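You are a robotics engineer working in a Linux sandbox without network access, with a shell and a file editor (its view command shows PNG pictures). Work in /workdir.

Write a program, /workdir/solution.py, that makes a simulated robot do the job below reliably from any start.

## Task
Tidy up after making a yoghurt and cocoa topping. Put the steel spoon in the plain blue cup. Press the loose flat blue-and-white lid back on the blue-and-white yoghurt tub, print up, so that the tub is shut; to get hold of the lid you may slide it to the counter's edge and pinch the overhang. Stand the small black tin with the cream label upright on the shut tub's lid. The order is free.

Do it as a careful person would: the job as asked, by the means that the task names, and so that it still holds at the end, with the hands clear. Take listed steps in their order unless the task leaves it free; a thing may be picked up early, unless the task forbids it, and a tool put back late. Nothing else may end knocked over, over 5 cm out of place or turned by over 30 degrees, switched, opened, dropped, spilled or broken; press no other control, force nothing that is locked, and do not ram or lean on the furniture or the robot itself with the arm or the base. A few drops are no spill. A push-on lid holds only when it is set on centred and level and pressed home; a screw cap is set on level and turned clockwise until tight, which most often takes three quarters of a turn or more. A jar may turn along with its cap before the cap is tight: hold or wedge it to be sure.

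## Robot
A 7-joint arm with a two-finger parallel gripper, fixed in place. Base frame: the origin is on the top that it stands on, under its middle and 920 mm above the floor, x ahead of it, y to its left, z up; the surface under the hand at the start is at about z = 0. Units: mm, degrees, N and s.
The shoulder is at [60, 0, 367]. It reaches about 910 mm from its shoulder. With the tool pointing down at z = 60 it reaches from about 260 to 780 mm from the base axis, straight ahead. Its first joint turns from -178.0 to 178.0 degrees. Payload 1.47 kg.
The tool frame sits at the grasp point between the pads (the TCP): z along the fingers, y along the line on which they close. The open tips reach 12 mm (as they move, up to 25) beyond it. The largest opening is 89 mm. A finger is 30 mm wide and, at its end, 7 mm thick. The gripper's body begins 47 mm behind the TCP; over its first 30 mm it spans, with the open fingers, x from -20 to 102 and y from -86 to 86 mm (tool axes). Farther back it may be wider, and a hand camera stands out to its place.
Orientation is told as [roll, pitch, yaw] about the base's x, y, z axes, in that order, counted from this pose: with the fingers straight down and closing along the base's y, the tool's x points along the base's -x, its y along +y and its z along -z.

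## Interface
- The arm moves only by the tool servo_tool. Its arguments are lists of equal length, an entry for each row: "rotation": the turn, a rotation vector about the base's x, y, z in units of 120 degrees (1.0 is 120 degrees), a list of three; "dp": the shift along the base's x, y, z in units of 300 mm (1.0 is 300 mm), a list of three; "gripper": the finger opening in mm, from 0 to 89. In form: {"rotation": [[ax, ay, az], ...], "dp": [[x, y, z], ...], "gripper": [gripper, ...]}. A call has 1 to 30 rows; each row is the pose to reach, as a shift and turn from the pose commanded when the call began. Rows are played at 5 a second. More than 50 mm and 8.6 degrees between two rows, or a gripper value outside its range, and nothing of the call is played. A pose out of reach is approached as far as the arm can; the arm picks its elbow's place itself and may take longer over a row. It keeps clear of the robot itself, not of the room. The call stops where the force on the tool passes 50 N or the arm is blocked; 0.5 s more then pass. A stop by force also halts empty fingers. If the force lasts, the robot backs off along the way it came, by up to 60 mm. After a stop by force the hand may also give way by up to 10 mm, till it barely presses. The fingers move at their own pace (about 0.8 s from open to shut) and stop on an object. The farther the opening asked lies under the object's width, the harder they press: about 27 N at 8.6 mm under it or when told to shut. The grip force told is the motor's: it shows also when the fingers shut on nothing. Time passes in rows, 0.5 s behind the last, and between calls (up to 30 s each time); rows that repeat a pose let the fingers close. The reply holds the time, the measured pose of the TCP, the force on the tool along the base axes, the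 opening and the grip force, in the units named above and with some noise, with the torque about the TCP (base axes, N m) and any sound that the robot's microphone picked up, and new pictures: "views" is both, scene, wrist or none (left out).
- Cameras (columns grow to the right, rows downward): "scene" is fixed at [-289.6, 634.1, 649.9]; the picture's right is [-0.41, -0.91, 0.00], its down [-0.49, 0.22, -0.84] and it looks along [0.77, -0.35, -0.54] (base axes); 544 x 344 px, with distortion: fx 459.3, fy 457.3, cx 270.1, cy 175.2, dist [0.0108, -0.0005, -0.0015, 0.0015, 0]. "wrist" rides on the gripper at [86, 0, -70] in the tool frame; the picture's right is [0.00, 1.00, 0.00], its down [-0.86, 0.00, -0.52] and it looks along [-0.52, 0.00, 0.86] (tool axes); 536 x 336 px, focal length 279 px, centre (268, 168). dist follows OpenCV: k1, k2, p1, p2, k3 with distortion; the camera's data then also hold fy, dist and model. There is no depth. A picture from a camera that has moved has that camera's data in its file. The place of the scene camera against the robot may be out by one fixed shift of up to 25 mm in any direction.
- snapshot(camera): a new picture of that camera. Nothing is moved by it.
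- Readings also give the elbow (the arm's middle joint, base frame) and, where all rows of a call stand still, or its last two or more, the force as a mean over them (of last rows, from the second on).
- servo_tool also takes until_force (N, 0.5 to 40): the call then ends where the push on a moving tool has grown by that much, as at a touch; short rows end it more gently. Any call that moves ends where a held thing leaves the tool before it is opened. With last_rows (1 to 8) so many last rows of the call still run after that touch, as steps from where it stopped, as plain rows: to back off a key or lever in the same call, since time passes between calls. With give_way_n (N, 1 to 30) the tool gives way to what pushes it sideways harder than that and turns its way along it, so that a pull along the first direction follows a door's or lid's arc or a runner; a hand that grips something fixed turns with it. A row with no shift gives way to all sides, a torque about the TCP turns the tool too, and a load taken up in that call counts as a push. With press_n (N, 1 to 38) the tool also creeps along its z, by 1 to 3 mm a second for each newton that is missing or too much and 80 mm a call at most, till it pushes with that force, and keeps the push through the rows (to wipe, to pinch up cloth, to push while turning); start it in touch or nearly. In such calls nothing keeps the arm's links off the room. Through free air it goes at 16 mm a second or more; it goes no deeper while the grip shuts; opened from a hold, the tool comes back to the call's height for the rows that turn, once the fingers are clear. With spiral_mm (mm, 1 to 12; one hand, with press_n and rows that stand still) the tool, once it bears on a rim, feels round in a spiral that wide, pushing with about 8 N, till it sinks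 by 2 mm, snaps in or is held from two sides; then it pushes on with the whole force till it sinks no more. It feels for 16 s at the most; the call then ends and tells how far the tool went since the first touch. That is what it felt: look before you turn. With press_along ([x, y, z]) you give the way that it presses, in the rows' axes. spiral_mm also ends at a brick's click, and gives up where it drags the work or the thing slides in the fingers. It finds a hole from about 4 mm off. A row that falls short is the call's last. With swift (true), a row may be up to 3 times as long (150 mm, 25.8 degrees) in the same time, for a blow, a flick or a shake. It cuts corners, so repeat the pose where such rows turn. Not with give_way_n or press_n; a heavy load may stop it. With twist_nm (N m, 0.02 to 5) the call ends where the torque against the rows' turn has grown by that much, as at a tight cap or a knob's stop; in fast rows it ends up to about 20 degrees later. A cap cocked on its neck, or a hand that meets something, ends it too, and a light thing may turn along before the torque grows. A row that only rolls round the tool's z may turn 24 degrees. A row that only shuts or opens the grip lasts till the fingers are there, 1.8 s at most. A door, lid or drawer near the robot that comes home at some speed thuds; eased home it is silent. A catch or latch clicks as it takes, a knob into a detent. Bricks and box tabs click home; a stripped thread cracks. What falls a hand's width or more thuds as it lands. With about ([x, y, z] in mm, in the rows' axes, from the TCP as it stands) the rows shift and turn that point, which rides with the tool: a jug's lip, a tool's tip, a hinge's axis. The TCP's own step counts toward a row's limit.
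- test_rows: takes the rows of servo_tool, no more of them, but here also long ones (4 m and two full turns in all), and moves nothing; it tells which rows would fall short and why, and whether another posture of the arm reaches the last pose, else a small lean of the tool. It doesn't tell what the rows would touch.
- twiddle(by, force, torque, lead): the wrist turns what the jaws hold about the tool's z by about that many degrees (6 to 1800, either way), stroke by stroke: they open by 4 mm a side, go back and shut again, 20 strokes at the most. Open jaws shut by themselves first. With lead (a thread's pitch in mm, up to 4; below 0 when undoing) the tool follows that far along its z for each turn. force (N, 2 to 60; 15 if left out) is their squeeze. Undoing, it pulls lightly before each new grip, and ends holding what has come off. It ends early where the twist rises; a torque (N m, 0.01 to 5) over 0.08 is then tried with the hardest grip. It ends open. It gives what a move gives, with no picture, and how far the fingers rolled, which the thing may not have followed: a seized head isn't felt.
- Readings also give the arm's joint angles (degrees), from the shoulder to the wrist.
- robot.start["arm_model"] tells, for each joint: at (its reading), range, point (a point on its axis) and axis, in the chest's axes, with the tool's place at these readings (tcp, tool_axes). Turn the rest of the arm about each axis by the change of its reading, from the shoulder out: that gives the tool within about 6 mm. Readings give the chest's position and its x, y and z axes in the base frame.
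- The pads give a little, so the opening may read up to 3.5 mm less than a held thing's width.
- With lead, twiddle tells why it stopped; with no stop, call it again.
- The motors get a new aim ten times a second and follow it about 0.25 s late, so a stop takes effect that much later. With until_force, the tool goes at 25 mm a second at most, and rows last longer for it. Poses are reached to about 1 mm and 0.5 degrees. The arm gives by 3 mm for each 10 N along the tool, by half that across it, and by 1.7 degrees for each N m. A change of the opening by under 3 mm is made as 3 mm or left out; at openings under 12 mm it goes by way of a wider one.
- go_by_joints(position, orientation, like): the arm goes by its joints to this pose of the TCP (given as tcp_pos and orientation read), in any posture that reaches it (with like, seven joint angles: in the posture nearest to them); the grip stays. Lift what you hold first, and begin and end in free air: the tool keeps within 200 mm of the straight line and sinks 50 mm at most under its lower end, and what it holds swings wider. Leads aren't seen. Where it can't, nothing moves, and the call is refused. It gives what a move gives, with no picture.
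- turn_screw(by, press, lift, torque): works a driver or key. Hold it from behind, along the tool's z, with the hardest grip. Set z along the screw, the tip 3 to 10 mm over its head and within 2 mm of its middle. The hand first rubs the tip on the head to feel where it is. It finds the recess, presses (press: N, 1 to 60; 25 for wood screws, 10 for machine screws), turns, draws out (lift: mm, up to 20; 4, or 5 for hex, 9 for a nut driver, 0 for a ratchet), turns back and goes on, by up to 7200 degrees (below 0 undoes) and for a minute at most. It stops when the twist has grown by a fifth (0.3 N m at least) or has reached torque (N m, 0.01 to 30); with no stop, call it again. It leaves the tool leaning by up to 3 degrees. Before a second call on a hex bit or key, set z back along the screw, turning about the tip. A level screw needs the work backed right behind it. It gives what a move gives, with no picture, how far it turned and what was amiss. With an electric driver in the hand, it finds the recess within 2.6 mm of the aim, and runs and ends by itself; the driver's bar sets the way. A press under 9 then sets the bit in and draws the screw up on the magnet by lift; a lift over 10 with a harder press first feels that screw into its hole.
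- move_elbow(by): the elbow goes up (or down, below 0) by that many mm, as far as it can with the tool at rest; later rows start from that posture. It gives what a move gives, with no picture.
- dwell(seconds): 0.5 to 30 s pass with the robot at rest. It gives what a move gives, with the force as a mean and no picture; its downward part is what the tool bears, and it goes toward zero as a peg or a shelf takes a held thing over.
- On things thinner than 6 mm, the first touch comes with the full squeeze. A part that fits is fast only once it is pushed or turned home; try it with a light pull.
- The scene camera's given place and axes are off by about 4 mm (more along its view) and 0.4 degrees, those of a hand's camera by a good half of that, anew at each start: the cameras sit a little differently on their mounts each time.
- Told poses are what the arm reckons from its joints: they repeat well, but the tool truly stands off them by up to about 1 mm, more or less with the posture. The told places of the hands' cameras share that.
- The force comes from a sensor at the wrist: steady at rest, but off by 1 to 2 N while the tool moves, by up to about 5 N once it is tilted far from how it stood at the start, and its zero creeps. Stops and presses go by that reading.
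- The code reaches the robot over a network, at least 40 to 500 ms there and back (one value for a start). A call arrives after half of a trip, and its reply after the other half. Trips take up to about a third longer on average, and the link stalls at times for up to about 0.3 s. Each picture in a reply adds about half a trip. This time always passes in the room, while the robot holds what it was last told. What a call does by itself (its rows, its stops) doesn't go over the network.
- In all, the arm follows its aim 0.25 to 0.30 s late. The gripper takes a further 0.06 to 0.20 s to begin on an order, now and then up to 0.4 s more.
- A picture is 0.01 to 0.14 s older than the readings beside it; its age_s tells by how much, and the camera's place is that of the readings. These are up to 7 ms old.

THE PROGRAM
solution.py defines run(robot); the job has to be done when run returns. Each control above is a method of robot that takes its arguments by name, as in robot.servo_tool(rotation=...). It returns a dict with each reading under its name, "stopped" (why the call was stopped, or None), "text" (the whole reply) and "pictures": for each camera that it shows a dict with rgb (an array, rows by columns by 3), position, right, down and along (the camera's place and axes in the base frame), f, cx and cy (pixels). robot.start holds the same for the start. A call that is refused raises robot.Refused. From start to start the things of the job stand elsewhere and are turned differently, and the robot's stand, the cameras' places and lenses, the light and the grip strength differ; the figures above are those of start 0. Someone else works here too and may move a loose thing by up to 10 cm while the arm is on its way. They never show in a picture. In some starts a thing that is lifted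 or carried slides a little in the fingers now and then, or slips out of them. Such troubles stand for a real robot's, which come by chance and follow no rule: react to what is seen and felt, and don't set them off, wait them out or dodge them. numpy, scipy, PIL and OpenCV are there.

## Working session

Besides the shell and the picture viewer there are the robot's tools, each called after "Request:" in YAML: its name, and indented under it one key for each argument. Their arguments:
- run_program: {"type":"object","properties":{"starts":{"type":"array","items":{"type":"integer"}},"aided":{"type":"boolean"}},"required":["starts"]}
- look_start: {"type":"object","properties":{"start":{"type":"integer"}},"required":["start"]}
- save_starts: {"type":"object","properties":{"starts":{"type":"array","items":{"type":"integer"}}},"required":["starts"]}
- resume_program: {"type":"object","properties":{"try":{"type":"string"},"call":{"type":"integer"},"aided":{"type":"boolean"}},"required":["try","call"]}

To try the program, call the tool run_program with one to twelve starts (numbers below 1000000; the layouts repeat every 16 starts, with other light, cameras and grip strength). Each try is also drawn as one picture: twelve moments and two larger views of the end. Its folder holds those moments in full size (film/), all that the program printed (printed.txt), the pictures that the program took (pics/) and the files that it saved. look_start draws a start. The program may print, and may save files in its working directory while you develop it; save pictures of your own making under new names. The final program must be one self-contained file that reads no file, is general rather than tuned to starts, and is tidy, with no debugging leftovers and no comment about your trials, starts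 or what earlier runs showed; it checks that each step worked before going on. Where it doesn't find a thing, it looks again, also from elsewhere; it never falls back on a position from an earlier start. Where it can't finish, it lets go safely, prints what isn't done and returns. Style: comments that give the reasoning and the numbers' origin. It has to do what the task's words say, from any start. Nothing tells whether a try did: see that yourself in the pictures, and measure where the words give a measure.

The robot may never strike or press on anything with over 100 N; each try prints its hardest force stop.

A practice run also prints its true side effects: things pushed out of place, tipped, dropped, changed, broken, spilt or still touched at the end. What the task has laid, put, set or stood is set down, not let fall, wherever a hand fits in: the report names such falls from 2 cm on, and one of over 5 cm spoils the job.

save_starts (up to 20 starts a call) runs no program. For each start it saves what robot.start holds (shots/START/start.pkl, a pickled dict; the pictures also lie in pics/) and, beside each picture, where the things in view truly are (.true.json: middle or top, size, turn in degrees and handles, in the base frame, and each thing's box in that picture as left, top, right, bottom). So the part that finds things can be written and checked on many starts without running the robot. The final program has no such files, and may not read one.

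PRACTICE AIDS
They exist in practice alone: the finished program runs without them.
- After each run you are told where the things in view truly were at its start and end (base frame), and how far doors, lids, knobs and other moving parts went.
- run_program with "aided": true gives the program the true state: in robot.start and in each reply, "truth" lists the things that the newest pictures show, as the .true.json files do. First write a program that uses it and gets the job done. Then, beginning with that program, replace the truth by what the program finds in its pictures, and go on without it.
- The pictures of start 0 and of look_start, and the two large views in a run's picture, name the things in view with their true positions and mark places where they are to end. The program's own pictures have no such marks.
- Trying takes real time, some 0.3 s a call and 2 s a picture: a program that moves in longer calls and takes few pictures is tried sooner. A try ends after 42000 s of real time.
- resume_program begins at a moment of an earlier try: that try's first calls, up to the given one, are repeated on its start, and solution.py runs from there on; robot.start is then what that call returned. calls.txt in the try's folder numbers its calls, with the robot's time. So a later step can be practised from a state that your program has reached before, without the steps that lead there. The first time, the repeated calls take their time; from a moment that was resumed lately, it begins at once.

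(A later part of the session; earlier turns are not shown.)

```bash
cd /workdir && cat src/2_vision.py
```

```text
# -------------------------------------------------------------------------------------- seeing

class Picture:
    """A picture with its camera. `grey` is brightness; `blue` is above 0 for blue, below for brown."""

    def __init__(self, data):
        self.told = np.array(data["position"], float), np.array([data["right"], data["down"], data["along"]], float)
        self.eye, self.axes = self.told
        self.focal = np.array([data["f"], data.get("fy", data["f"])], float)
        self.centre = np.array([data["cx"], data["cy"]], float)
        rgb = np.asarray(data["rgb"], np.float32) / 255
        if "dist" in data:
            lens = np.diag([*self.focal, 1.0])
            lens[:2, 2] = self.centre
            rgb = cv2.undistort(rgb, lens, np.array(data["dist"], float))
        # Most of what is bright here is white, so the brightest 4 % show the colour cast.
        cast = np.median(rgb[rgb.min(2) >= np.percentile(rgb.min(2), 96)], 0) + 0.01
        red, _, blue = np.moveaxis(cv2.GaussianBlur(rgb, (0, 0), 0.6) * cast.mean() / cast, 2, 0)
        self.grey, self.blue = rgb.mean(2), (blue - red) / (blue + red + 0.15)

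    def correct(self, error):
        """Allows for the camera's error on its mount: a shift and a turn in its own axes."""
        eye, axes = self.told
        self.eye, self.axes = eye + error[:3] @ axes, Rotation.from_rotvec(error[3:], degrees=True).as_matrix() @ axes
        return self

    def pixels(self, X):
        local = (X - self.eye) @ self.axes.T
        return self.centre + self.focal * local[..., :2] / np.maximum(local[..., 2:], 1e-3)

    def rays(self, pixels):
        return (pixels - self.centre) / self.focal @ self.axes[:2] + self.axes[2]

    def on_level(self, pixels, z):
        """Where the rays through these pixels come down to the height z."""
        rays = self.rays(pixels)
        return self.eye + rays * (z - self.eye[2]) / np.minimum(rays[..., 2:], -1e-3)

    def read(self, channel, X):
        """The channel's values at the points X; NaN outside the picture and behind the fingers."""
        pixels = self.pixels(X).astype(np.float32).reshape(-1, 2)
        sheet = np.pad(pixels, ((0, 128 - len(pixels) % 128), (0, 0))).reshape(-1, 128, 2)
        values = cv2.remap(channel, sheet, None, cv2.INTER_LINEAR, borderValue=np.nan)
        return values.ravel()[:len(pixels)].reshape(X.shape[:-1])

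    def cover(self, centres, radii):
        """The pixels within the convex outline of these balls."""
        rims = centres[:, None] + np.asarray(radii)[:, None, None] * (AROUND @ self.axes)
        outline = np.clip(self.pixels(rims.reshape(-1, 3)), -3000, 3000).astype(np.int32)
        return cv2.fillConvexPoly(np.zeros(self.grey.shape, np.uint8), cv2.convexHull(outline), 1) > 0

    def grain(self, X):
        """The size of a pixel at X."""
        return (X - self.eye) @ self.axes[2] / self.focal[0]

    def slant(self, X):
        return np.degrees(np.arctan2(apart(X, self.eye), self.eye[2] - X[2]))


AROUND = heading(np.arange(0, 360, 15.0))


def ramp(value, low, high):
    return np.clip((value - low) / (high - low), 0, 1)


def contrast(a, b):
    """How much brighter a is than b, whatever the exposure."""
    return (a - b) / (a + b + 0.1)


def share(evidence, least=0.5):
    """Mean of the evidence that is in view. Less than the share `least` in view counts as against."""
    return np.nansum(evidence, -1) / np.maximum(np.isfinite(evidence).sum(-1), least * evidence.shape[-1])


def ring(picture, channel, centres, radius, drop=0.0):
    """Values round level circles. The side that faces the camera is taken `drop` lower."""
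    X = centres[:, None] + np.reshape(radius, (-1, 1, 1)) * AROUND
    X[..., 2] -= drop * (((picture.eye - X) * AROUND).sum(-1) > 0)
    return picture.read(channel, X)


def skyline(picture, centres, radius, directions=AROUND):
    """1 where a rim stands against the background, NaN where the wall under it shows instead."""
    towards = (picture.eye - centres) @ directions.T - radius
    return np.where(towards < 0.1 * (picture.eye[2] - centres[:, 2:]), 1.0, np.nan)


def lid_look(picture, c):
    """A white label within a blue ring that ends at the lid's edge."""
    label, band, beyond = (ring(picture, picture.blue, c, r, drop) for r, drop in ((28, 0), (40, 0), (55, LID_H)))
    lit = contrast(ring(picture, picture.grey, c, 28), ring(picture, picture.grey, c, 40))
    return share(ramp(band - label, 0.02, 0.1) * ramp(lit, 0, 0.05), 0.7) * ramp(share(ramp(band - beyond, 0, 0.08)), 0.3, 0.7)


def underside_look(picture, c):
    """A plain blue disc."""
    blue = np.minimum.reduce([ring(picture, picture.blue, c, r) for r in (12, 28, 40)])
    return share(ramp(blue - ring(picture, picture.blue, c, 55, LID_H), 0.05, 0.2) * ramp(blue, 0.1, 0.25), 0.7)


def vessel_look(picture, c, radius):
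    """How well a white opening of this radius shows, and how much of its rim is blue."""
    margin, sky = np.maximum(2 * picture.grain(c), 2.5), skyline(picture, c, radius)
    inner, outer = (ring(picture, picture.grey, c, radius + way * margin) for way in (-1, 1))
    edge = share(ramp(contrast(inner, outer), 0.05, 0.25) * sky, 0.45)
    hollow = ring(picture, picture.grey, c, 0.75 * radius)
    filled = share(ramp(contrast(hollow, np.nanmedian(outer, 1)[:, None]), -0.1, 0.1))
    rim = np.fmax.reduce([ring(picture, picture.blue, c, radius + way * margin) for way in (-1, -0.5, 0, 0.5, 1)])
    inside = ring(picture, picture.blue, c, radius - 2.5 * margin)
    return edge * filled * (share(ramp(inside, 0.05, 0.15)) < 0.2), share(ramp(rim - inside, 0.06, 0.12) * sky, 0.4)


def tub_look(picture, c):
    white, blue_rim = vessel_look(picture, c, TUB_R)
    return white * (1 - ramp(blue_rim, 0.25, 0.6))


def cup_look(picture, c):
    white, blue_rim = vessel_look(picture, c, CUP_INNER_R)
    return white * ramp(blue_rim, 0.25, 0.6)


def tin_look(picture, c):
    """The brown knob on the black cap."""
    knob, round_it = (ring(picture, picture.blue, c, r, 8) for r in (0.6 * KNOB_R, 1.4 * KNOB_R))
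    lit = np.nanmedian(ring(picture, picture.grey, c, 0.5 * KNOB_R), 1)[:, None]
    cap = ring(picture, picture.grey, c - (KNOB_H - CAP_H) * UP, 0.8 * CAP_R)
    return share(ramp(round_it - knob, 0.04, 0.18) * ramp(-knob, 0.08, 0.16), 0.8) * share(ramp(contrast(lit, cap), -0.05, 0.12))


def best_places(picture, look, z, near=None, within=np.inf, count=4):
    """The places at height z where a look fits best, as (score, place); every other pixel is tried."""
    v, u = np.mgrid[0:picture.grey.shape[0]:2, 0:picture.grey.shape[1]:2]
    places = picture.on_level(np.stack([u, v], -1), z)
    tried = (cv2.dilate(np.nan_to_num(picture.grey), np.ones((41, 41)))[v, u] > 0.12) & (np.linalg.norm(places - picture.eye, axis=-1) < 1500)
    if near is not None:
        tried &= np.linalg.norm((places - near)[..., :2], axis=-1) < within
    scores = np.zeros(u.shape)
    scores[tried] = look(picture, places[tried])
    scores = ndimage.gaussian_filter(scores, 0.4)
    peaks = (scores == ndimage.maximum_filter(scores, 9)) & (scores > 0.15)
    return sorted(zip(scores[peaks], places[peaks]), key=lambda peak: -peak[0])[:count]


def steepest_fall(picture, channel, starts, ways, reach):
    """How far along each way, within +-reach, the channel falls fastest. NaN where it does not."""
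    steps = np.linspace(-reach, reach, 33)
    values = picture.read(channel, starts[:, None] + steps[:, None] * ways[..., None, :])
    fall = -ndimage.gaussian_filter1d(values, 2.0, order=1, mode="nearest")
    fall = np.where(np.isfinite(fall).all(1, keepdims=True), fall, 0)
    peak = fall.max(1, keepdims=True)
    weight = np.maximum(fall - 0.6 * peak, 0) * (np.abs(steps - steps[fall.argmax(1), None]) < reach / 2)
    clear = (peak[:, 0] > max(0.25 * np.percentile(peak, 75), 0.002)) & (fall[:, [0, -1]].max(1) < 0.7 * peak[:, 0])
    return np.where(clear, weight @ steps / (weight.sum(1) + 1e-12), np.nan)


def fit_circle(picture, channel, centre, radius, drop=0.0, only_skyline=False):
    """Fits a level circle to where the channel falls outwards: its centre, radius and support.

    The radius is held to the one given, firmly in the first wide search, which may find other edges
    too. After that it is free where the edge shows all round.
    """
    ways = heading(np.arange(0, 360, 4.0))
    size = radius
    for reach, least_hold in ((5, 3.0), (3.5, 0.1), (3.5, 0.1)):
        grain = picture.grain(centre)
        X = centre + size * ways
        X[:, 2] -= drop * (((picture.eye - X) * ways).sum(1) > 0)
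        found = steepest_fall(picture, channel, X, ways, reach * grain)
        if only_skyline:
            found *= skyline(picture, centre[None], radius, ways)[0]
        seen = np.isfinite(found)
        if seen.sum() < 20:
            return centre, size, 0.0
        points = (X + found[:, None] * ways)[seen, :2]
        hold = max(least_hold, np.linalg.norm(ways[seen].mean(0)) > 0.35)
        fit = least_squares(lambda c: np.append(np.linalg.norm(points - c[:2], axis=1) - c[2], [hold * (c[2] - radius)] * 20),
                            [*centre[:2], size], loss="soft_l1", f_scale=0.3 * grain)
        centre, size = at(fit.x, centre[2]), fit.x[2]
    return centre, size, (np.abs(fit.fun[:len(points)]) < grain).sum() / len(ways)


def tangent_normals(picture, centre, axis, radius):
    """The outward directions of the two sides at which the camera's rays graze a round body."""
    ahead = np.cross(axis, np.cross(centre - picture.eye, axis))
    sine = radius / np.linalg.norm(ahead)
    return [side * np.sqrt(1 - sine ** 2) * np.cross(axis, unit(ahead)) - sine * unit(ahead) for side in (1, -1)]


def slopes(picture, channel, starts, way):
    """The channel's rise per mm along a way, from each start, at the steps of SCAN."""
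    values = picture.read(channel, starts[:, None] + SCAN[:, None] * way)
    return ndimage.gaussian_filter1d(values, 2.0, order=1, mode="nearest") / (SCAN[1] - SCAN[0])


SCAN = np.arange(-9, 9.1, 0.25)


Sighting = namedtuple("Sighting", "score p way", defaults=(None,))


def see_lid(picture, levels=(LID_H, SHUT_H), **where):
    """The lid on the counter or on the tub: its label has the right size at one height only.

    Its way is that of its print: down, should it have turned over in a fall.
    """
    for z in levels:
        for score, p in best_places(picture, lid_look, z - LABEL_SUNK, **where):
            p, radius, support = fit_circle(picture, picture.grey, p, LABEL_R)
            yield Sighting(score * ramp(support, 0.2, 0.5) * (1 - ramp(abs(radius / LABEL_R - 1), 0.06, 0.12)), at(p, z), UP)
    for score, p in best_places(picture, underside_look, LID_H, **where):
        p, radius, support = fit_circle(picture, picture.blue * picture.grey, p, LID_R - 1, drop=LID_H)
        yield Sighting(score * ramp(support, 0.3, 0.6) * (1 - ramp(abs(radius / LID_R - 1), 0.06, 0.1)), p, -UP)


def see_vessel(picture, look, z, radius, where):
    """The rim is thin, so the look is judged anew where the circle has come to fit."""
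    for _, p in best_places(picture, look, z, **where):
        p, size, support = fit_circle(picture, picture.grey, p, radius, only_skyline=True)
        yield Sighting(look(picture, p[None])[0] * ramp(support, 0.15, 0.4) * (1 - ramp(abs(size / radius - 1), 0.055, 0.09)), p)


def see_tub(picture, **where):
    return see_vessel(picture, tub_look, TUB_H, TUB_R, where)


def see_cup(picture, **where):
    return see_vessel(picture, cup_look, CUP_H, CUP_INNER_R, where)


def see_tin(picture, levels=(KNOB_H, SHUT_H + KNOB_H), **where):
    for z in levels:
        for score, p in best_places(picture, tin_look, z, **where):
            p, radius, support = fit_circle(picture, -picture.blue * picture.grey, p, KNOB_R, drop=6)
            yield Sighting(score * ramp(support, 0.2, 0.5) * (1 - ramp(abs(radius / KNOB_R - 1), 0.15, 0.25)), p)


def tub_stands_at(picture, tub):
    """Whether both sides of the tub's outline show within 4 mm of where they should.

    A side is a line along which the colour changes all the way: print, and things behind the
    tub, change it only here and there. The wall tapers from a radius of 45 to 36 at the foot.
    """
    for normal in tangent_normals(picture, tub, UP, TUB_R - 3):
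        line = tub + TUB_R * normal - np.arange(8.0, 80, 2)[:, None] * (UP + 0.082 * normal)
        change = np.hypot(slopes(picture, np.sqrt(picture.grey), line, normal), slopes(picture, picture.blue, line, normal) / 2)
        if not (np.nanmedian(change, 0)[np.abs(SCAN) < 4] > 0.025).any():
            return False
    return True


Hold = namedtuple("Hold", "middle droop")     # of the pinched lid: in the tool frame, and in degrees


def see_held_lid(picture, p, R):
    """How the lid sits in the fingers, from its blue far end; None if that does not show.

    The camera sees it edge on. It may have drooped, or swung sideways about the pinch.
    """
    droops = np.arange(-10, 25, 0.5)
    aheads = np.cos(np.radians(droops))[:, None] * R[:, 2] - np.sin(np.radians(droops))[:, None] * np.sign(R[2, 1]) * R[:, 1]
    axes = np.cross(aheads, R[:, 0])
    middles = p + (tip_reach(LID_H) - PINCH_DEPTH) * R[:, 2] + LID_R * aheads
    across = (middles + 36 * R[:, 0] + 10 * aheads)[:, None] + np.arange(-6, 6.1)[:, None] * axes[:, None]
    blue = np.nan_to_num(ramp(picture.read(picture.blue, across), 0.08, 0.25)).mean(1)
    k = int(round(np.average(np.arange(len(droops)), weights=np.maximum(blue - 0.7 * blue.max(), 1e-9))))
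    far = max(tangent_normals(picture, middles[k], axes[k], SKIRT_R), key=lambda normal: normal @ R[:, 0])
    end = middles[k] + SKIRT_R * far + np.arange(-2, 2.1)[:, None] * axes[k]
    fall = np.nan_to_num(-slopes(picture, picture.blue, end, far).mean(0))
    if blue.max() < 0.6 or fall.max() < 0.05:
        return None
    swing = SCAN[fall.argmax()]
    swing -= np.clip(swing, -1.5, 1.5)      # that much is the camera's own error
    return Hold((middles[k] - p) @ R + [swing, 0, 0], droops[k])


# Of the held tin: the TCP's distance from its axis and height over its foot, and the tool's tilt
# at which it hangs upright.
Grasp = namedtuple("Grasp", "ahead height tilt")


def see_held_tin(picture, p, R, last):
    """How the tin sits in the fingers, from its brown knob: as `last`, unless it has clearly slipped.

    Between flat pads it can only slide and pivot in their plane. The knob is taken as a stack of
    discs, and pixels count where they show it or the black cap: things further off may be brown too.
    """
    v, u = np.mgrid[0:picture.grey.shape[0]:3, 0:picture.grey.shape[1]:3]
    middle = np.isfinite(picture.blue[v, u]) & (np.abs(u - picture.centre[0]) < 0.55 * picture.focal[0])
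    black = np.median(picture.blue[v, u][middle & (v > picture.centre[1])])     # the cap fills most of that
    brown = ramp(black - picture.blue[v, u][middle], 0.05, 0.17)
    eye, rays = (picture.eye - p) @ R, picture.rays(np.stack([u, v], -1)[middle]) @ R
    head = [(depth, KNOB_R - 0.2) for depth in np.linspace(0, KNOB_HEAD, 3)]
    stem = [(depth, STEM_R) for depth in np.linspace(10, KNOB_H - CAP_H, 5)]
    depths, radii = np.array(head + stem + [(KNOB_H - CAP_H, CAP_R - 2)]).T[..., None]

    def misfit(x, softness, trust):
        ahead, height, tilt, aside = x
        axes = leaning(0, tilt)     # its rows are the tin's axes in the tool frame
        discs = [ahead, aside, KNOB_H - height] @ axes - depths * axes[2] - eye
        hits = ((discs @ axes[2])[:, None] / (rays @ axes[2]))[..., None] * rays
        inside = 0.5 + 0.5 * np.tanh((radii - np.linalg.norm(hits - discs[:, None], axis=-1)) / softness)
        return np.append((inside[:-1].max(0) - brown) * inside.max(0), trust * (ahead - last.ahead))

    def fit(x, *settings):
        return least_squares(misfit, x, args=settings, x_scale=[1, 1, 2, 1], max_nfev=25)

    # Seen along its axis the head hides the stem, so at first the tin is trusted to pivot in place.
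    # It either stays, or sinks and leans away till its cap rests on the fingers.
    starts = np.array([*last, 0]) + [[0, 0, 0, 0], [0, 10, 15, 0]]
    found = min((fit(fit(x, 3, 0.4).x, 0.6, 0.4) for x in starts), key=lambda found: found.cost)
    if np.abs(found.x[:3] - last).max() < 5:
        return last
    found = fit(found.x, 0.6, 0.05)
    ahead, height, tilt, aside = found.x
    return Grasp(ahead, height, tilt) if found.cost < 16 and abs(aside) < 5 and 45 < height < 85 and tilt < 97 else last


def ridge(left, middle, right):
    return ramp(contrast(middle, np.maximum(left, right)), 0.03, 0.2)


def bright_strips(picture, middle, half):
    """The middles and ways of the strips, as wide and long as the spoon's handle, that show best."""
    steps = np.arange(-half, half + 1, 2.0)
    size, centre = len(steps), (len(steps) - 1) / 2
    plan = picture.read(picture.grey, middle + np.stack(np.broadcast_arrays(steps, steps[:, None], 0), -1))
    found = []
    for az in range(0, 180, 3):
        turn = cv2.getRotationMatrix2D((centre, centre), az, 1)
        turned = cv2.warpAffine(plan, turn, (size, size), borderValue=np.nan)
        strip = cv2.blur(np.nan_to_num(ridge(np.roll(turned, 4, 0), turned, np.roll(turned, -4, 0))), (61, 3))
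        _, score, _, (u, v) = cv2.minMaxLoc(strip)
        found.append((score, middle + steps[u] * heading(az) + steps[v] * heading(az + 90), heading(az)))
    peaks = [b for a, b, c in zip(found[-1:] + found, found, found[1:] + found) if b[0] >= max(a[0], c[0], 0.3)]
    return [peak[1:] for peak in sorted(peaks, key=lambda peak: -peak[0])[:5]]


def see_spoon(picture, near=None, within=380.0):
    """The handle is a bright strip, with a free end and a bowl. Gives the bowl and the handle's way.

    The handle is looked for first, because the bowl mirrors the room and may hardly show.
    """
    middle = picture.on_level(picture.centre, HANDLE_Z) if near is None else at(near, HANDLE_Z)
    for p, way in bright_strips(picture, middle, within + SPOON_L):
        line, across = p + np.arange(-60, 61, 4)[:, None] * way, np.cross(UP, way)
        left, right = (steepest_fall(picture, picture.grey, line + side * HANDLE_W / 2, side, 6) for side in (across, -across))
        good = np.abs(left + right) < 3
        if good.sum() < 12:
            continue
        middles = (line + (left - right)[:, None] / 2 * across)[good, :2].astype(np.float32)
        line = cv2.fitLine(middles, cv2.DIST_HUBER, 1, 0.01, 0.01)[:, 0]
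        p, way = at(line[2:], HANDLE_Z), at(line[:2], 0)
        for way in (way, -way):
            bowls = p - np.arange(40, 140)[:, None] * way
            strip = bowls[:, None] + np.arange(BOWL_R + 3, SPOON_L - BOWL_R + 19, 2)[:, None] * way
            strip = ridge(*(picture.read(picture.grey, strip + side * HANDLE_W * across) for side in (-1, 0, 1)))
            handle, end = share(strip[:, :-10], 0.8), share(strip[:, -15:-10]) * (1 - share(strip[:, -8:]))
            inner, outer = (ring(picture, picture.grey, at(UP, BOWL_Z - HANDLE_Z) + bowls, BOWL_R + r) for r in (-4, 4))
            bowl = share(ramp(contrast(inner, outer), 0.03, 0.25), 0.8)
            scores = handle * (0.2 + 0.25 * end + 0.55 * ramp(bowl, 0.1, 0.8))
            k = ndimage.gaussian_filter1d(scores, 1.5).argmax()
            if near is None or apart(bowls[k], near) < within:
                yield Sighting(scores[k], bowls[k], way)


def see_handle_in_cup(picture, cup):
    """The way in which the spoon's handle stands out over the cup's rim, or None.

    It must differ from what shows on both sides of it, inside the rim as well as outside. Against
    the cup's white wall it differs half as much at least. Glare and shadows score under 0.07.
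    """
    ways, out = heading(np.arange(360.0))[:, None], np.arange(-20, 31, 2)[:, None]
    scores = []
    for slope in (1.2, 1.5, 1.9):       # it leans at 50 to 62 degrees
        line = cup + (CUP_R + out) * ways + slope * out * UP
        left, middle, right = (np.array([picture.read(channel, line + aside * np.cross(UP, ways))
                                         for channel in (np.sqrt(picture.grey), picture.blue / 2)]) for aside in (-7.5, 0, 7.5))
        stands_out = np.nan_to_num(np.sqrt(np.maximum(((middle - left) * (middle - right)).sum(0), 0)))
        scores.append(np.minimum(2 * stands_out[:, :10].mean(1), np.percentile(stands_out[:, 12:], 35, axis=1)))
    scores = np.max(scores, 0)
    return ways[scores.argmax(), 0] if scores.max() > 0.1 else None


def best(sightings, least=0.45):
    """The best of some sightings, or None if none is good."""
    return max((s for s in sightings if s.score >= least), key=lambda s: s.score, default=None)


class Edge:
    """The counter's front edge, and the stretch of it along which open floor was seen."""

    def __init__(self, pictures, lid):
        # Coarse: of the lines near the lid, the one with most dark counter before bright floor.
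        outward = heading(np.arange(0, 360, 2.0))[:, None, None]
        distance = np.arange(0, 260, 3.0)[:, None, None]
        X = at(lid, 0) + distance * outward + np.arange(-240, 241, 20)[:, None] * np.cross(UP, outward)
        votes = 0
        for picture in pictures:
            near, far = (contrast(*(picture.read(picture.grey, X + side * outward) for side in sides))
                         for sides in ((5, -5), (45, -25)))
            over_counter = ((X[:, :, :1] - picture.eye) * outward).sum(-1) > 20   # else the doors show
            votes = votes + np.nansum(ramp(near, 0.02, 0.2) * ramp(far, 0.02, 0.2) * over_counter, -1)
        i, j = np.unravel_index(votes.argmax(), votes.shape)
        self.point, self.inward = X[i, j, 12], -outward[i, 0, 0]
        if votes[i, j] < 5:
            raise Trouble("the counter's edge does not show")
        pictures = [picture for picture in pictures if self.inside(picture.eye) > 20]
        for reach in (9, 5):
            line = self.point + np.arange(-300, 301, 6)[:, None] * self.along
            found = np.concatenate([line + steepest_fall(picture, picture.grey, line, self.inward, reach)[:, None] * self.inward
                                    for picture in pictures])
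            found = found[np.isfinite(found[:, 0]), :2].astype(np.float32)
            fit = cv2.fitLine(found, cv2.DIST_L1, 0, 0.01, 0.01)[:, 0]
            normal = at((-fit[1], fit[0]), 0)
            self.inward = normal * np.sign(normal @ self.inward)
            self.point = self.point + ((at(fit[2:], 0) - self.point) @ self.inward) * self.inward
        # The aisle reaches as far along the edge as the floor shows beyond it.
        steps = np.arange(-700, 701, 10)
        X = self.point + steps[:, None, None] * self.along - np.arange(10, 70, 10)[:, None] * self.inward
        grey = np.fmax.reduce([np.median(picture.read(picture.grey, X), 1) for picture in pictures])
        self.floor_grey = np.nanpercentile(grey, 75)
        floor = grey > 0.55 * self.floor_grey
        runs = ndimage.label(ndimage.binary_closing(floor | np.isnan(grey), np.ones(7), border_value=1))[0]
        self.span = steps[floor & (runs == np.bincount(runs[floor]).argmax())][[0, -1]]

    @property
    def along(self):
        return np.cross(UP, self.inward)

    def inside(self, X):
        return (X - self.point) @ self.inward

    def into_aisle(self, X):
        along = (X - self.point) @ self.along
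        return np.minimum(-self.inside(X), np.minimum(along - self.span[0], self.span[1] - along))


def blur(image, width):
    return cv2.GaussianBlur(image, (0, 0), width)


class Clutter:
    """Where other things stand, as a map of the counter.

    The wall and bright things stand where no picture sees the dark counter. Black things do not
    show that way, but they hide the counter's cloudy pattern, on which all views of it agree.
    """
    CELL, HEIGHT = 3.0, 240.0

    def __init__(self, edge):
        self.corner, self.axes = edge.point - 840 * edge.along, np.array([edge.inward, edge.along])
        self.X = self.corner + self.CELL * np.moveaxis(np.indices((240, 560)), 0, -1) @ self.axes
        self.dark_grey = 0.3 * edge.floor_grey
        self.bright = np.zeros((2, *self.X.shape[:2]), int)     # counted at two heights
        self.dark = (edge.inside(self.X) < 100) | (self.bright > 0)
        self.bare = edge.inside(self.X) < 100
        self.patterns = []
        self.field = np.full(self.bare.shape, 500.0)

    def add(self, picture, cylinders):
        """Adds a picture, less the parts of it that show these known cylinders."""
        grey = picture.grey.copy()
        for c, radius, top in cylinders:
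            hoops = np.concatenate([at(c, z) + radius * AROUND for z in (0, top)])
            grey[picture.cover(hoops, [4.0] * len(hoops))] = np.nan
            self.bare |= np.linalg.norm(self.X - at(c, 0), axis=-1) < radius + 20
        plain = ndimage.grey_closing(np.nan_to_num(grey), 5) + 0 * grey      # wipes out print and grout
        values = np.array([picture.read(plain, self.X + z * UP) for z in (12, 28)])
        self.dark |= values < self.dark_grey
        self.bright += values >= self.dark_grey
        # The pattern: details of 5 to 20 mm, brought to an even strength.
        plan = np.log(picture.read(blur(grey, 0.7), self.X) + 0.02)
        seen, plan = np.isfinite(plan).astype(np.float32), np.nan_to_num(plan)
        detail = seen * (blur(plan, 0.8) / (blur(seen, 0.8) + 1e-6) - blur(plan, 3.5) / (blur(seen, 3.5) + 1e-6))
        detail /= np.sqrt(blur(detail ** 2, 2.5) + 1e-5)
        for eye, other, other_seen in self.patterns:
            if np.linalg.norm(eye - picture.eye) > 80:
                both = seen * other_seen
                likeness = blur(detail * other, 5) / np.sqrt(blur(detail ** 2 * both, 5) * blur(other ** 2 * both, 5) + 1e-6)
                self.bare |= (likeness > 0.68) & (blur(both, 5) > 0.6)
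        self.patterns.append((picture.eye, detail, seen))

    def update(self):
        """Drops the specks that glare and chance leave, and works out the distances."""
        def blobs(mask, width):
            core = ndimage.distance_transform_edt(mask) * self.CELL > width / 2
            return (ndimage.distance_transform_edt(~core) * self.CELL <= width / 2) & core.any()

        # A thing's foot looks alike from all sides too, which makes it seem 15 mm smaller.
        hidden = ndimage.binary_dilation(blobs(~blobs(self.bare, 24), 90), iterations=int(15 / self.CELL))
        solid = hidden | blobs((~self.dark & (self.bright >= 2)).all(0), 30)
        self.field = self.CELL * (ndimage.distance_transform_edt(~solid) - ndimage.distance_transform_edt(solid))

    def gap(self, X):
        cells = np.moveaxis((X - self.corner) @ self.axes.T / self.CELL, -1, 0)
        sideways = ndimage.map_coordinates(self.field, cells, order=1, mode="nearest")
        return outside(sideways, X[..., 2] - self.HEIGHT)


def camera_error(pictures, lids):
    """The wrist camera's error on its mount, from sightings of the lid; None if they disagree.

    The label must come out at one place and at its true size, give or take a common blur. The
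    weights are the spreads that the robot's description gives: some 3 mm and 0.3 degrees.
    """
    seen = []
    for picture, lid in zip(pictures, lids):
        label, radius, _ = fit_circle(picture, picture.grey, lid - LABEL_SUNK * UP, LABEL_R)
        seen.append([*picture.pixels(label), radius / picture.grain(label)])

    def misfit(x):
        label, blur = at(x[7:], LID_H - LABEL_SUNK), x[6]
        meant = [[*picture.correct(x[:6]).pixels(label), LABEL_R / picture.grain(label) + blur] for picture in pictures]
        return np.append(np.subtract(meant, seen) / [0.35, 0.35, 0.1], x[:7] / [3, 3, 5, 0.3, 0.3, 0.3, 0.5])

    fit = least_squares(misfit, [0, 0, 0, 0, 0, 0, 0, *lids[0][:2]])
    return fit.x[:6] if np.abs(fit.fun[:-7]).max() < 5 else None
```

```bash
cd /workdir && cat src/3_plan.py src/4_routes.py; cat dev/trace.py; cat dev/sum.py
```

```text
# ------------------------------------------------------------------------------------ planning

# A stop of a route. `near` names what the fingers and their load are meant to come close to on
# the way there, and `load` gives balls (x, y, z, radius) round the held thing, in the tool frame.
Stop = namedtuple("Stop", "p R opening near load", defaults=(OPEN, (), ()))
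Route = namedtuple("Route", "stops price choice", defaults=((),))
# A plan has the joint angles at its two ends and, if it fetches a thing, the route that puts it down.
Plan = namedtuple("Plan", "cost route first last sequel", defaults=(None,))

# Balls (x, y, z, radius) round the hand in the tool frame, as measured on it: its body, the camera
# with its strut, the box on its back and the wrist with its plug.
BODY = [(0, side * y, z, r) for y, z, r in ((29, -68, 25), (24, -100, 30), (18, -132, 34)) for side in (-1, 0, 1)]
BODY += [(93, 0, -83, 21), (58, 0, -108, 12)] + [(-43, y, z, 18) for y in (-7, 7) for z in (-95, -107)]
BODY += [(0, -42, -163, 13)] + [(0, 0, z, 41) for z in (-170, -205, -240)] + [(20 * c, 20 * s, -282, 28) for c, s, _ in AROUND[::6]]


def finger_balls(opening):
    """Balls round the fingers and their knuckles, which swing out and back as they open."""
    tip, half = tip_reach(opening), opening / 2
    knuckle = [np.interp(opening, [0, 50, OPEN], track) for track in ([43, 63, 74], [-46, -55, -68])]
    balls = [(x, half + 5, tip - back, 7) for x in (-8, 8) for back in (7, 20, 33, 46)]
    balls += [(0, half + 18, tip - 58, 13), (0, *knuckle, 13)]
    return [(x, side * y, z, r) for x, y, z, r in balls for side in (-1, 1)]


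def arm_balls(points, axes):
    """Balls round the last joints' housings and the forearm, with their radii."""
    wrist, elbow = points[:, 5], points[:, 3]
    centres = [points[:, 6], wrist + 30 * axes[:, 5], wrist - 30 * axes[:, 5]]
    centres += [wrist + share * (elbow - wrist) for share in (0.2, 0.4, 0.6, 0.8, 1.0)]
    return np.stack(centres, 1), np.array([44, 46, 46, 52, 62, 70, 70, 70.0])


def outside(sideways, above):
    """Distance from a solid, given those from its side and its top; below zero inside it."""
    return np.hypot(np.maximum(sideways, 0), np.maximum(above, 0)) + np.minimum(np.maximum(sideways, above), 0)


class Room:
    """What is known to stand about: the job's things, the counter and other clutter."""

    def __init__(self):
        self.things = {}     # name -> upright cylinders (centre, radius, top)
        self.edge = None
        self.clutter = None
        self.bumps = []      # poses at which the hand met something unforeseen

    def gaps(self, X):
        """Distance of the points X from each solid, by name."""
        x, y, z = np.moveaxis(X, -1, 0)
        gaps = {name: np.min([outside(np.hypot(x - c[0], y - c[1]) - r, z - top) for c, r, top in parts], 0)
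                for name, parts in self.things.items()}
        # The robot's own stand, a plate 100 mm high, and its column up to the shoulder.
        gaps["stand"] = np.minimum(outside(np.maximum(np.abs(x) - 160, np.abs(y - 35) - 190), z - 100),
                                   outside(np.hypot(x - 60, y) - 110, z - 450))
        gaps["counter"] = z if self.edge is None else outside(self.edge.into_aisle(X), z)
        if self.edge is not None:
            gaps["wall"] = COUNTER_DEPTH - self.edge.inside(X)
        return gaps

    def risk(self, X, radii, exempt=0, near=()):
        """Terms of the cost of a stack of ball sets; the first `exempt` balls may touch `near`."""
        terms = {}
        for name, gap in self.gaps(X).items():
            gap = (gap - radii)[:, exempt * (name in near):].min(1)
            terms[name] = np.where(gap > 1, 30 * np.exp(-np.maximum(gap, 0) / 10), np.inf)
        if self.clutter is not None:    # it is taken for larger than it is, so a slight overlap may pass
            gap = (self.clutter.gap(X) - radii).min(1)
            terms["clutter"] = np.where(gap > -35, 25 * np.exp(-np.maximum(gap, 0) / 14) + 3 * np.maximum(-gap, 0), np.inf)
        return terms


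class Planner:
    """Ranks routes by clearance, by ease of reach and by their own price."""

    def __init__(self, kinematics, room):
        self.kin, self.room = kinematics, room

    @staticmethod
    def sample(routes):
        """Poses of all routes side by side, 35 mm and 12 degrees apart at most, each with its stop."""
        legs = [(np.array([s.p for s in stops]), np.array([s.R for s in stops]), stops[0]._replace(load=[s.load for s in stops]))
                for stops in zip(*(route.stops for route in routes))]
        samples = [legs[0]]
        for a, b in zip(legs, legs[1:]):
            count = int(max(np.linalg.norm(b[0] - a[0], axis=1).max() / 35, angle_between(a[1], b[1]).max() / 12)) + 1
            samples += [(*blend(a, b, (i + 1) / count), b[2]) for i in range(count)]
        return samples

    def hand_risk(self, p, R, stop):
        balls = np.hstack([np.reshape(stop.load, (len(p), -1, 4)), np.tile(finger_balls(stop.opening) + BODY, (len(p), 1, 1))])
        X = p[:, None] + balls[..., :3] @ R.transpose(0, 2, 1)
        terms = self.room.risk(X, balls[..., 3], balls.shape[1] - len(BODY), stop.near)
        for i, bump in enumerate(self.room.bumps):
            terms[i] = 60.0 * (np.linalg.norm(p - bump.p, axis=1) < 50) * (angle_between(R, bump.R) < 18)
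        return terms

    @staticmethod
    def worst(terms_along_the_way):
        return sum(np.max([terms[name] for terms in terms_along_the_way], 0) for name in terms_along_the_way[0])

    def rank(self, routes, q_now, by_joints):
        """The possible routes as plans, best first.

        With by_joints the first stop is reached in any posture; else it is where the arm stands.
        """
        samples = self.sample(routes)
        cost = self.worst([self.hand_risk(*sample) for sample in samples]) + [route.price for route in routes]
        which = np.flatnonzero(np.isfinite(cost))
        if by_joints and len(which):
            which, q = self.postures(which, samples[0], q_now)
        else:
            q = np.tile(q_now, (len(which), 1))
        if not len(which):
            return []
        first, travel = q, np.abs(q - q_now).sum(1) / 4
        if by_joints:       # the robot may take another way than this even swing, so it rules nothing out
            swing = [self.kin.forward(q_now + share * (first - q_now))[:2] for share in (0.2, 0.35, 0.5, 0.65, 0.8)]
            travel += np.minimum(self.worst([self.hand_risk(p, R, Stop(p, R)) for p, R in swing]), 60)
        terms = []
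        for p, R, _ in samples:
            last = q
            q, miss, agility = self.kin.solve(q, p[which], R[which], 5)
            travel = travel + np.abs(q - last).sum(1) / 2
            margin = np.degrees(np.minimum(q - self.kin.limits[:, 0], self.kin.limits[:, 1] - q).min(1))
            terms.append(self.room.risk(*arm_balls(*self.kin.forward(q)[2:])))
            terms[-1].update(reach=np.where(miss < 2, 0.5 / (agility + 0.01), np.inf), limits=30 * np.exp(-margin / 8))
        total = cost[which] + travel + self.worst(terms)
        return [Plan(total[i], routes[which[i]], first[i], q[i]) for i in np.argsort(total) if np.isfinite(total[i])]

    def postures(self, which, entry, q_now):
        """The distinct elbow-up postures in which the arm reaches the routes' first stops."""
        guesses = self.kin.guesses(entry[0][which])
        which = np.repeat(which, guesses.shape[1])
        q, miss, _ = self.kin.solve(guesses.reshape(-1, 7), entry[0][which], entry[1][which], 26, raise_elbow=20)
        good = (miss < 2) & (np.abs(q[:, 2]) < 0.5)
        which, q = which[good], q[good]
        distinct = np.unique(np.column_stack([which, np.round(q / 0.3)]), axis=0, return_index=True)[1]
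        return which[distinct], q[distinct]


def view_routes(target, height, shoulder):
    """Poses from which the wrist camera, at this height, looks at the target: best straight down."""
    away = azimuth(target - shoulder)
    routes = []
    for slant in (0, 8, 16, 24, 32, 40):
        camera = at(target - heading(away) * np.tan(np.radians(slant)) * (height - target[2]), height)
        tip = Rotation.from_rotvec(heading(away - 90) * np.radians(slant)).as_matrix()
        for yaw in range(-150, 181, 30):
            R = tip @ leaning(away + yaw, CAMERA_LEAN)
            routes.append(Route([Stop(camera - R @ CAMERA_AT, R)], slant / 2 + abs(yaw) / 60))
    return routes


# -------------------------------------------------------------------------------------- routes

OVERHANG_AT = 21.0    # the lid's middle this far inside the edge: it lies safe and juts out by 28
PINCH_DEPTH = 9.0     # a finger is only 7 mm thick for its first 13 mm, and that must clear the rim
LID_DIP = 8.0         # far side down, so that it reaches the rim before the lower finger does
TIN_GRIP = 8.0, 57.0  # TCP short of the tin's axis, and its height: pads under the cap
SPOON_GRIP = 103.0    # from the bowl's middle: the fingers stay over the cup's rim
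SPOON_OPENING = 30.0


def shapes(name, sighting):
    """A thing as upright cylinders. A cup with a way has the spoon leaning that way in it."""
    p = sighting.p
    if name == "spoon":
        handle = [(p + along * sighting.way, 7.0, SPOON_H) for along in np.arange(25, SPOON_L - BOWL_R, 10.5)]
        return [(p, BOWL_R, SPOON_H)] + handle
    if name == "tin":
        return [(p, CAP_R, p[2] - KNOB_H + CAP_H), (p, KNOB_R, p[2])]
    if name == "cup" and sighting.way is not None:
        return [(p, CUP_R, CUP_H)] + [(p + (CUP_R + out) * sighting.way, 10.0, CUP_H + 15 + 1.5 * out) for out in (0, 12, 24, 36)]
    return [(p, {"lid": LID_R, "tub": TUB_R, "cup": CUP_R}[name], p[2])]


def lid_balls(hold):
    """The pinched lid, which lies about square to the tool's y."""
    return [(*(hold.middle + [41 * c, 0, 41 * s]), 9) for c, s, _ in AROUND[::2]]


def push_stops(lid, az, length, lean):
    """Two finger tips behind the lid push it like a V, which keeps it from running off sideways.

    Leaning over the lid takes the hand's body away from whatever stands behind it.
    """
    way, upright, R, opening = heading(az), leaning(az, 0), leaning(az, -lean), 70.0
    # The pads' front corners run 3 mm over the counter and bear on the lid 35 mm to each side.
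    behind = np.sqrt(LID_R ** 2 - (opening / 2) ** 2) + (LID_H - 3) * np.tan(np.radians(lean))
    start = at(lid - behind * way, 3) - R @ [FINGER_W / 2, 0, tip_reach(opening)]
    load = [(*((at(lid, 5) + 41 * side - start) @ R), 9) for side in AROUND[::2]]
    goal, back = start + length * way, (6 + lean / 4) * way
    low = [(start - 8 * way - 25 * R[:, 2], ()), (start - 8 * way, ()), (goal, load), (goal - back, ()), (goal - back + 25 * UP, ())]
    before, after = ([Stop(at(p - 20 * way, z), upright, opening) for z in (TRAVEL_Z, 135)] for p in (lid, lid + length * way))
    return before + [Stop(p, R, opening, ("lid", "counter"), balls) for p, balls in low] + after[::-1]


MEANT_HOLD = Hold(np.array([0, 0, LID_R - PINCH_DEPTH + tip_reach(LID_H)]), 0.0)


def pinch_stops(lid, az, side, inwards):
    """Down in the aisle, on to the overhang, and soon back over the counter in case the lid slips.

    A lid that lies print down is then rolled over, with the camera passing above the hand.
    """
    way, R = heading(az), lying(az, side)
    grip = at(lid.p, LID_H / 2) - R @ MEANT_HOLD.middle
    before = [Stop(at(grip - back * way, z), R, 40.0, ("lid",))
              for back, z in ((40, TRAVEL_Z), (40, 125), (40, LID_H / 2), (0, LID_H / 2))]
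    lifted = [(0, 22, R), (inwards, 70, R), (inwards, 215, R)]
    if lid.way[2] < 0:
        lifted += [(inwards, 215, leaning(az, 90)), (inwards, 215, lying(az, -side))]
    return before + [Stop(at(grip + ahead * way, z), R, LID_H, ("lid", "counter"), lid_balls(MEANT_HOLD))
                     for ahead, z, R in lifted]


def cover_stops(tub, az, side, hold):
    """The lid comes down dipping and a little too far, so that its far skirt passes the rim, and is
    drawn back a little. The lower finger is then drawn out from under the near side."""
    way, level, dipping = heading(az), lying(az, side), lying(az, side, LID_DIP - hold.droop)
    # At this height the far skirt is 2.5 mm under the rim and the lower finger 2 mm over it.
    low = TUB_H - 2.5 + LID_H / 2 + LID_R * np.sin(np.radians(LID_DIP))
    carried = [Stop(at(tub + ahead * way, z) - R @ hold.middle, R, LID_H, ("lid", "tub"), lid_balls(hold))
               for ahead, z, R in ((-100, 215, level), (0, 185, level), (3.2, low + 20, dipping),
                                   (3.2, low, dipping), (1.5, low, dipping))]
    free = carried[-1].p + 2.0 * UP     # half of the fingers' opening: the lower one stays where it is
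    out = free - 26 * way + 3 * UP
    return carried + [Stop(p, dipping, 14.0, ("lid", "tub")) for p in (free, out, out - 17 * way + 40 * UP, at(out - 32 * way, TRAVEL_Z))]


def press_stops(lid, az, tilt):
    """The lowest edge of the shut finger tips comes down on the lid's middle."""
    R = leaning(az, tilt)
    touch = lid - R @ [-FINGER_W / 2, 0, tip_reach(0)]
    back = heading(az) * tilt
    return [Stop(p, R, 0.0, ("lid", "tub")) for p in (at(touch - 2 * back, TRAVEL_Z), touch + 70 * UP - back, touch + 12 * UP, touch)]


def tin_balls(grasp):
    return [(*([grasp.ahead, 0, z - grasp.height] @ leaning(0, grasp.tilt)), CAP_R) for z in (28, 60)]


def tin_stops(tin, az, tilt, carry_z):
    """Takes the tin by its body, from the side and above: the knob would only lift its loose cap."""
    R, opening, grasp = leaning(az, tilt), 84.0, Grasp(*TIN_GRIP, tilt)
    grip = tin - grasp.ahead * heading(az) + (grasp.height - KNOB_H) * UP
    before = grip - 80 * R[:, 2]
    approach = [Stop(p, R, opening) for p in (at(before - 40 * heading(az), TRAVEL_Z), before + 20 * UP, grip - 50 * R[:, 2])]
    lifted = [Stop(p, R, 2 * TIN_R, ("tin", "counter") + ("lid", "tub") * int(tin[2] > SHUT_H + CAP_H), tin_balls(grasp))
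              for p in (grip + 30 * UP, at(grip - 20 * heading(az), carry_z))]
    return approach + [Stop(grip, R, opening, ("tin",))] + lifted


def stack_stops(lid, az, tilt, side, carry_z, grasp):
    """Stops aside, where the camera sees the lid past the tin. Then sets the tin's foot down on the
    lid's middle, and draws the open fingers back along themselves."""
    R, view = leaning(az, tilt), leaning(az, tilt - CAMERA_LEAN)
    sight = view @ [-0.25, 0.68 * side, 1]      # half way between the cap's outline and the picture's edge
    look = lid + sight * (carry_z + R[2] @ CAMERA_AT - lid[2]) / sight[2] - R @ CAMERA_AT
    down = lid - R @ ([grasp.ahead, 0, -grasp.height] @ leaning(0, grasp.tilt))
    down += TIN_R * np.sin(np.radians(grasp.tilt - tilt)) * UP
    carried = [Stop(p, R, 2 * TIN_R, ("tin", "lid", "tub"), tin_balls(grasp)) for p in (look, down + 50 * UP, down)]
    free = at(down, lid[2] + TIN_GRIP[1])
    away = free - 85 * R[:, 2]
    return carried + [Stop(p, R, OPEN, ("tin",)) for p in (free, away, at(away - 20 * heading(az), TRAVEL_Z + 30))]


def spoon_stops(spoon, askew, carry_z):
    """Takes the handle from above, with the camera towards its end: tilting then lowers the bowl."""
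    R = leaning(azimuth(spoon.way) + askew, 0)
    grip = at(spoon.p + SPOON_GRIP * spoon.way, tip_reach(SPOON_OPENING) + 1)
    approach = [Stop(p, R, SPOON_OPENING, ("spoon", "counter"))
                for p in (at(grip - 10 * spoon.way, TRAVEL_Z), at(grip - 10 * spoon.way, 170), grip + 42 * UP, grip)]
    return approach + [Stop(at(grip, carry_z), R, 4.0, ("spoon", "counter"), SPOON_BALLS)]


BOWL_HELD = np.array([-SPOON_GRIP, 0.0, 18.0])      # in the tool frame; it lay on the counter so
SPOON_BALLS = [(*BOWL_HELD, BOWL_R)] + [(x, 0, 22, 7) for x in (-70, -45, -20, 25, 45)]


def dip_stops(cup, az, tilt, aside, carry_z):
    """Stops short and aside, where the camera sees the cup past the spoon. Then lowers the bowl to
    the cup's floor, with the handle almost at the rim, where it will lean."""
    R, way = leaning(az, tilt), heading(az)
    down = at(cup - 5 * way, CUP_FLOOR + BOWL_R) - R @ BOWL_HELD
    carried = [Stop(p, R, 4.0, ("spoon", "cup"), SPOON_BALLS)
               for p in (at(down - 130 * way + aside * R[:, 1], carry_z), down + 100 * UP + 5 * way, down + 25 * UP, down)]
    away = down - 45 * R[:, 2]
    return carried + [Stop(p, R, SPOON_OPENING, ("spoon",)) for p in (away, at(away - 30 * way, TRAVEL_Z))]


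def routes_for(stops, thing, choices, price=lambda *choice: 0.0):
    return [Route(stops(thing, *choice), price(*choice), choice) for choice in choices]




# ---- practice overlay
import pickle as _pk, time as _tm, traceback as _tb, warnings as _w
_w.simplefilter('ignore')
_NM={'lid':'lid','tub':'dairy tub','cup':'bean cup','tin':'cocoa tin','spoon':'cupping spoon'}
class _Spy:
    def __init__(s,r): s.r=r; s.start=r.start; s.Refused=r.Refused; s.log=[]; s.f=open('trace.txt','w'); s.T={}; s.last=r.start; s.n=0; s.job=None
    def say(s,*a): print(*a,file=s.f); s.f.flush()
    def __getattr__(s,k):
        def call(**kw):
            import sys
            fr=sys._getframe(1); chain=[]
            while fr and fr.f_code.co_name not in('run','_run0'): chain.append(fr.f_code.co_name); fr=fr.f_back
            tag='<'.join(c for c in chain if c not in('_ent','_rec','_sh','_sg','attempt','enter','play','picture','<genexpr>','<lambda>'))
            s.n+=1
            try: r=getattr(s.r,k)(**kw)
            except s.Refused as e: s.say(s.n,tag,k,'REFUSED',str(e)[:150]); raise
            ch=''
            for t in r.get('truth',[]):
                o=s.T.get(t['name']); s.T[t['name']]=t
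                if o and 'tilt' in t and t['name'] in (*_NM.values(),'cocoa tin lid','coffee box','recipe block') and (np.abs(np.subtract(o['centre'],t['centre'])).max()>0 or o['tilt']!=t['tilt']): ch+=f" [{t['name']} {np.array(t['centre']).astype(int)} tilt {t['tilt']} yaw {t['yaw']}]"
            if k=='snapshot': s.log.append((f'{s.n} {tag}',kw['camera'],r,s.last,None if s.job is None else s.job.arm.camera_error)); s.say(s.n,tag,'PIC',len(s.log)-1,ch)
            elif k=='test_rows': s.say(s.n,tag,r['text'][:120])
            else:
                s.last=r; ex={a:str(b)[:200] for a,b in r.items() if a not in _KN and not a.startswith('stopped in')}
                s.say(s.n,tag,'t',r['t'],r['tcp_pos'],'F',r['ft_force'],'w',r['gripper_width'],'q',np.round(r['joint angles']).astype(int),(r['stopped'] or '')[:60],ex or '',ch)
            return r
        return call
_KN=['stopped','text','t','tcp_pos','orientation','ft_force','wrist_torque','gripper_width','finger_force','joint angles','elbow',"joints allow a turn about the tool's z of",'chest position','chest axes','truth','pictures','stops so far','mean force']
_run0=run; _init0=Job.__init__; _rem0=Job.remember; _ent0=Job.enter; _rec0=Job.recover
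def _init(s,r): _init0(s,r); r.job=s
def _rem(s,name,x):
    t=s.robot.T.get(_NM[name]); e=''
    if t:
        p=np.array(t['centre'])+(heading(t['yaw'])*(86-BOWL_R) if name=='spoon' else 0); e=(x.p-p)[:2].round(1)
    s.robot.say('    seen',name,x.p.round(1),'%.2f'%x.score,'err',e); return _rem0(s,name,x)
def _ent(s,plans,what):
    if 'look' not in what: s.robot.say('    plans',what,[(round(float(p.cost),1),np.round(p.route.choice,0).tolist()) for p in plans[:4]],np.degrees(plans[0].last).round() if plans else '', 'cam',s.arm.camera_error.round(2))
    return _ent0(s,plans,what)
def _rec(s): s.robot.say('    RECOVER',_tb.format_exc().splitlines()[-1]); return _rec0(s)
_sh0=Job.sight_hold
def _sh(s,pic):
    h=_sh0(s,pic); t=s.robot.T['lid'] if s.robot.T else None
    s.robot.say('    hold',h.middle.round(1),h.droop,'' if not t else ('true',((t['centre']-s.arm.p)@s.arm.R).round(1))); return h
Job.sight_hold=_sh
_sg0=Job.sight_grasp
def _sg(s,g):
    h=_sg0(s,g); s.robot.say('    grasp',np.round(h,1)); return h
Job.sight_grasp=_sg
_fs0=Job.foresee
def _fs(s,routes,**ch):
    p=_fs0(s,routes,**ch); s.robot.say('    foresee',list(ch),round(float(p.cost),1),p.route and np.round(p.route.choice),p.sequel and np.round(p.sequel.choice[:4])); return p
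Job.foresee=_fs
Job.__init__=_init; Job.remember=_rem; Job.enter=_ent; Job.recover=_rec
def run(robot):
    spy=_Spy(robot)
    try:
        _run0(spy)
    finally:
        spy.say('cpu',_tm.process_time()); _pk.dump(spy.log,open('log.pkl','wb'))
import sys,glob,re
for d in sorted(glob.glob(f'/workdir/runs/{sys.argv[1]}_start*'),key=lambda d:int(d.split('start')[1])):
    try: L=open(d+'/trace.txt').read().splitlines()
    except: continue
    out=[]; 
    for i,l in enumerate(L):
        m=re.search(r'tcp|t ([\d.]+) \[([^\]]*)\] F \[([^\]]*)\]',l)
        if 'RECOVER' in l: out.append('\n    !'+l.split(':',1)[1][:70]+' @'+next((x.split()[0] for x in L[i::-1] if x[0].isdigit()),'')+'\n   ')
        elif l.startswith('    hold'): out.append(re.sub(r'\s+',' ',l).replace("('true', array(",'/').replace('))','')) if 'ease' not in l and (i+1<len(L) and 'can_follow' not in L[i+1] and 'feel' not in L[i+1] and 'weigh' in L[min(i+3,len(L)-1)]) else None
        elif l.startswith('    foresee'): out.append('f'+l.split(']')[1].split()[0])
        elif l.startswith('    plans'): out.append(l.split('[')[0].split()[-1]+':'+(l.split('[(')[1].split(',')[0] if '[(' in l else '-'))
        elif 'move<ease' in l: out.append('ease')
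        elif 'press_lid' in l and m and ('bear_down' in l or 'feel' in l):
            z=m.group(2).split(',')[2]; f=m.group(3).split(',')[2]; out.append(f'{float(f):.0f}N@{z.strip()}'+('*' if 'snap' in l else '')+('B' if 'blocked' in l else ''))
    ts=[x for l in L for x in re.findall(r' t ([\d.]+) \[',l)]
    print(d.split('/')[-1],'t',ts[-1],' '.join(out))
```

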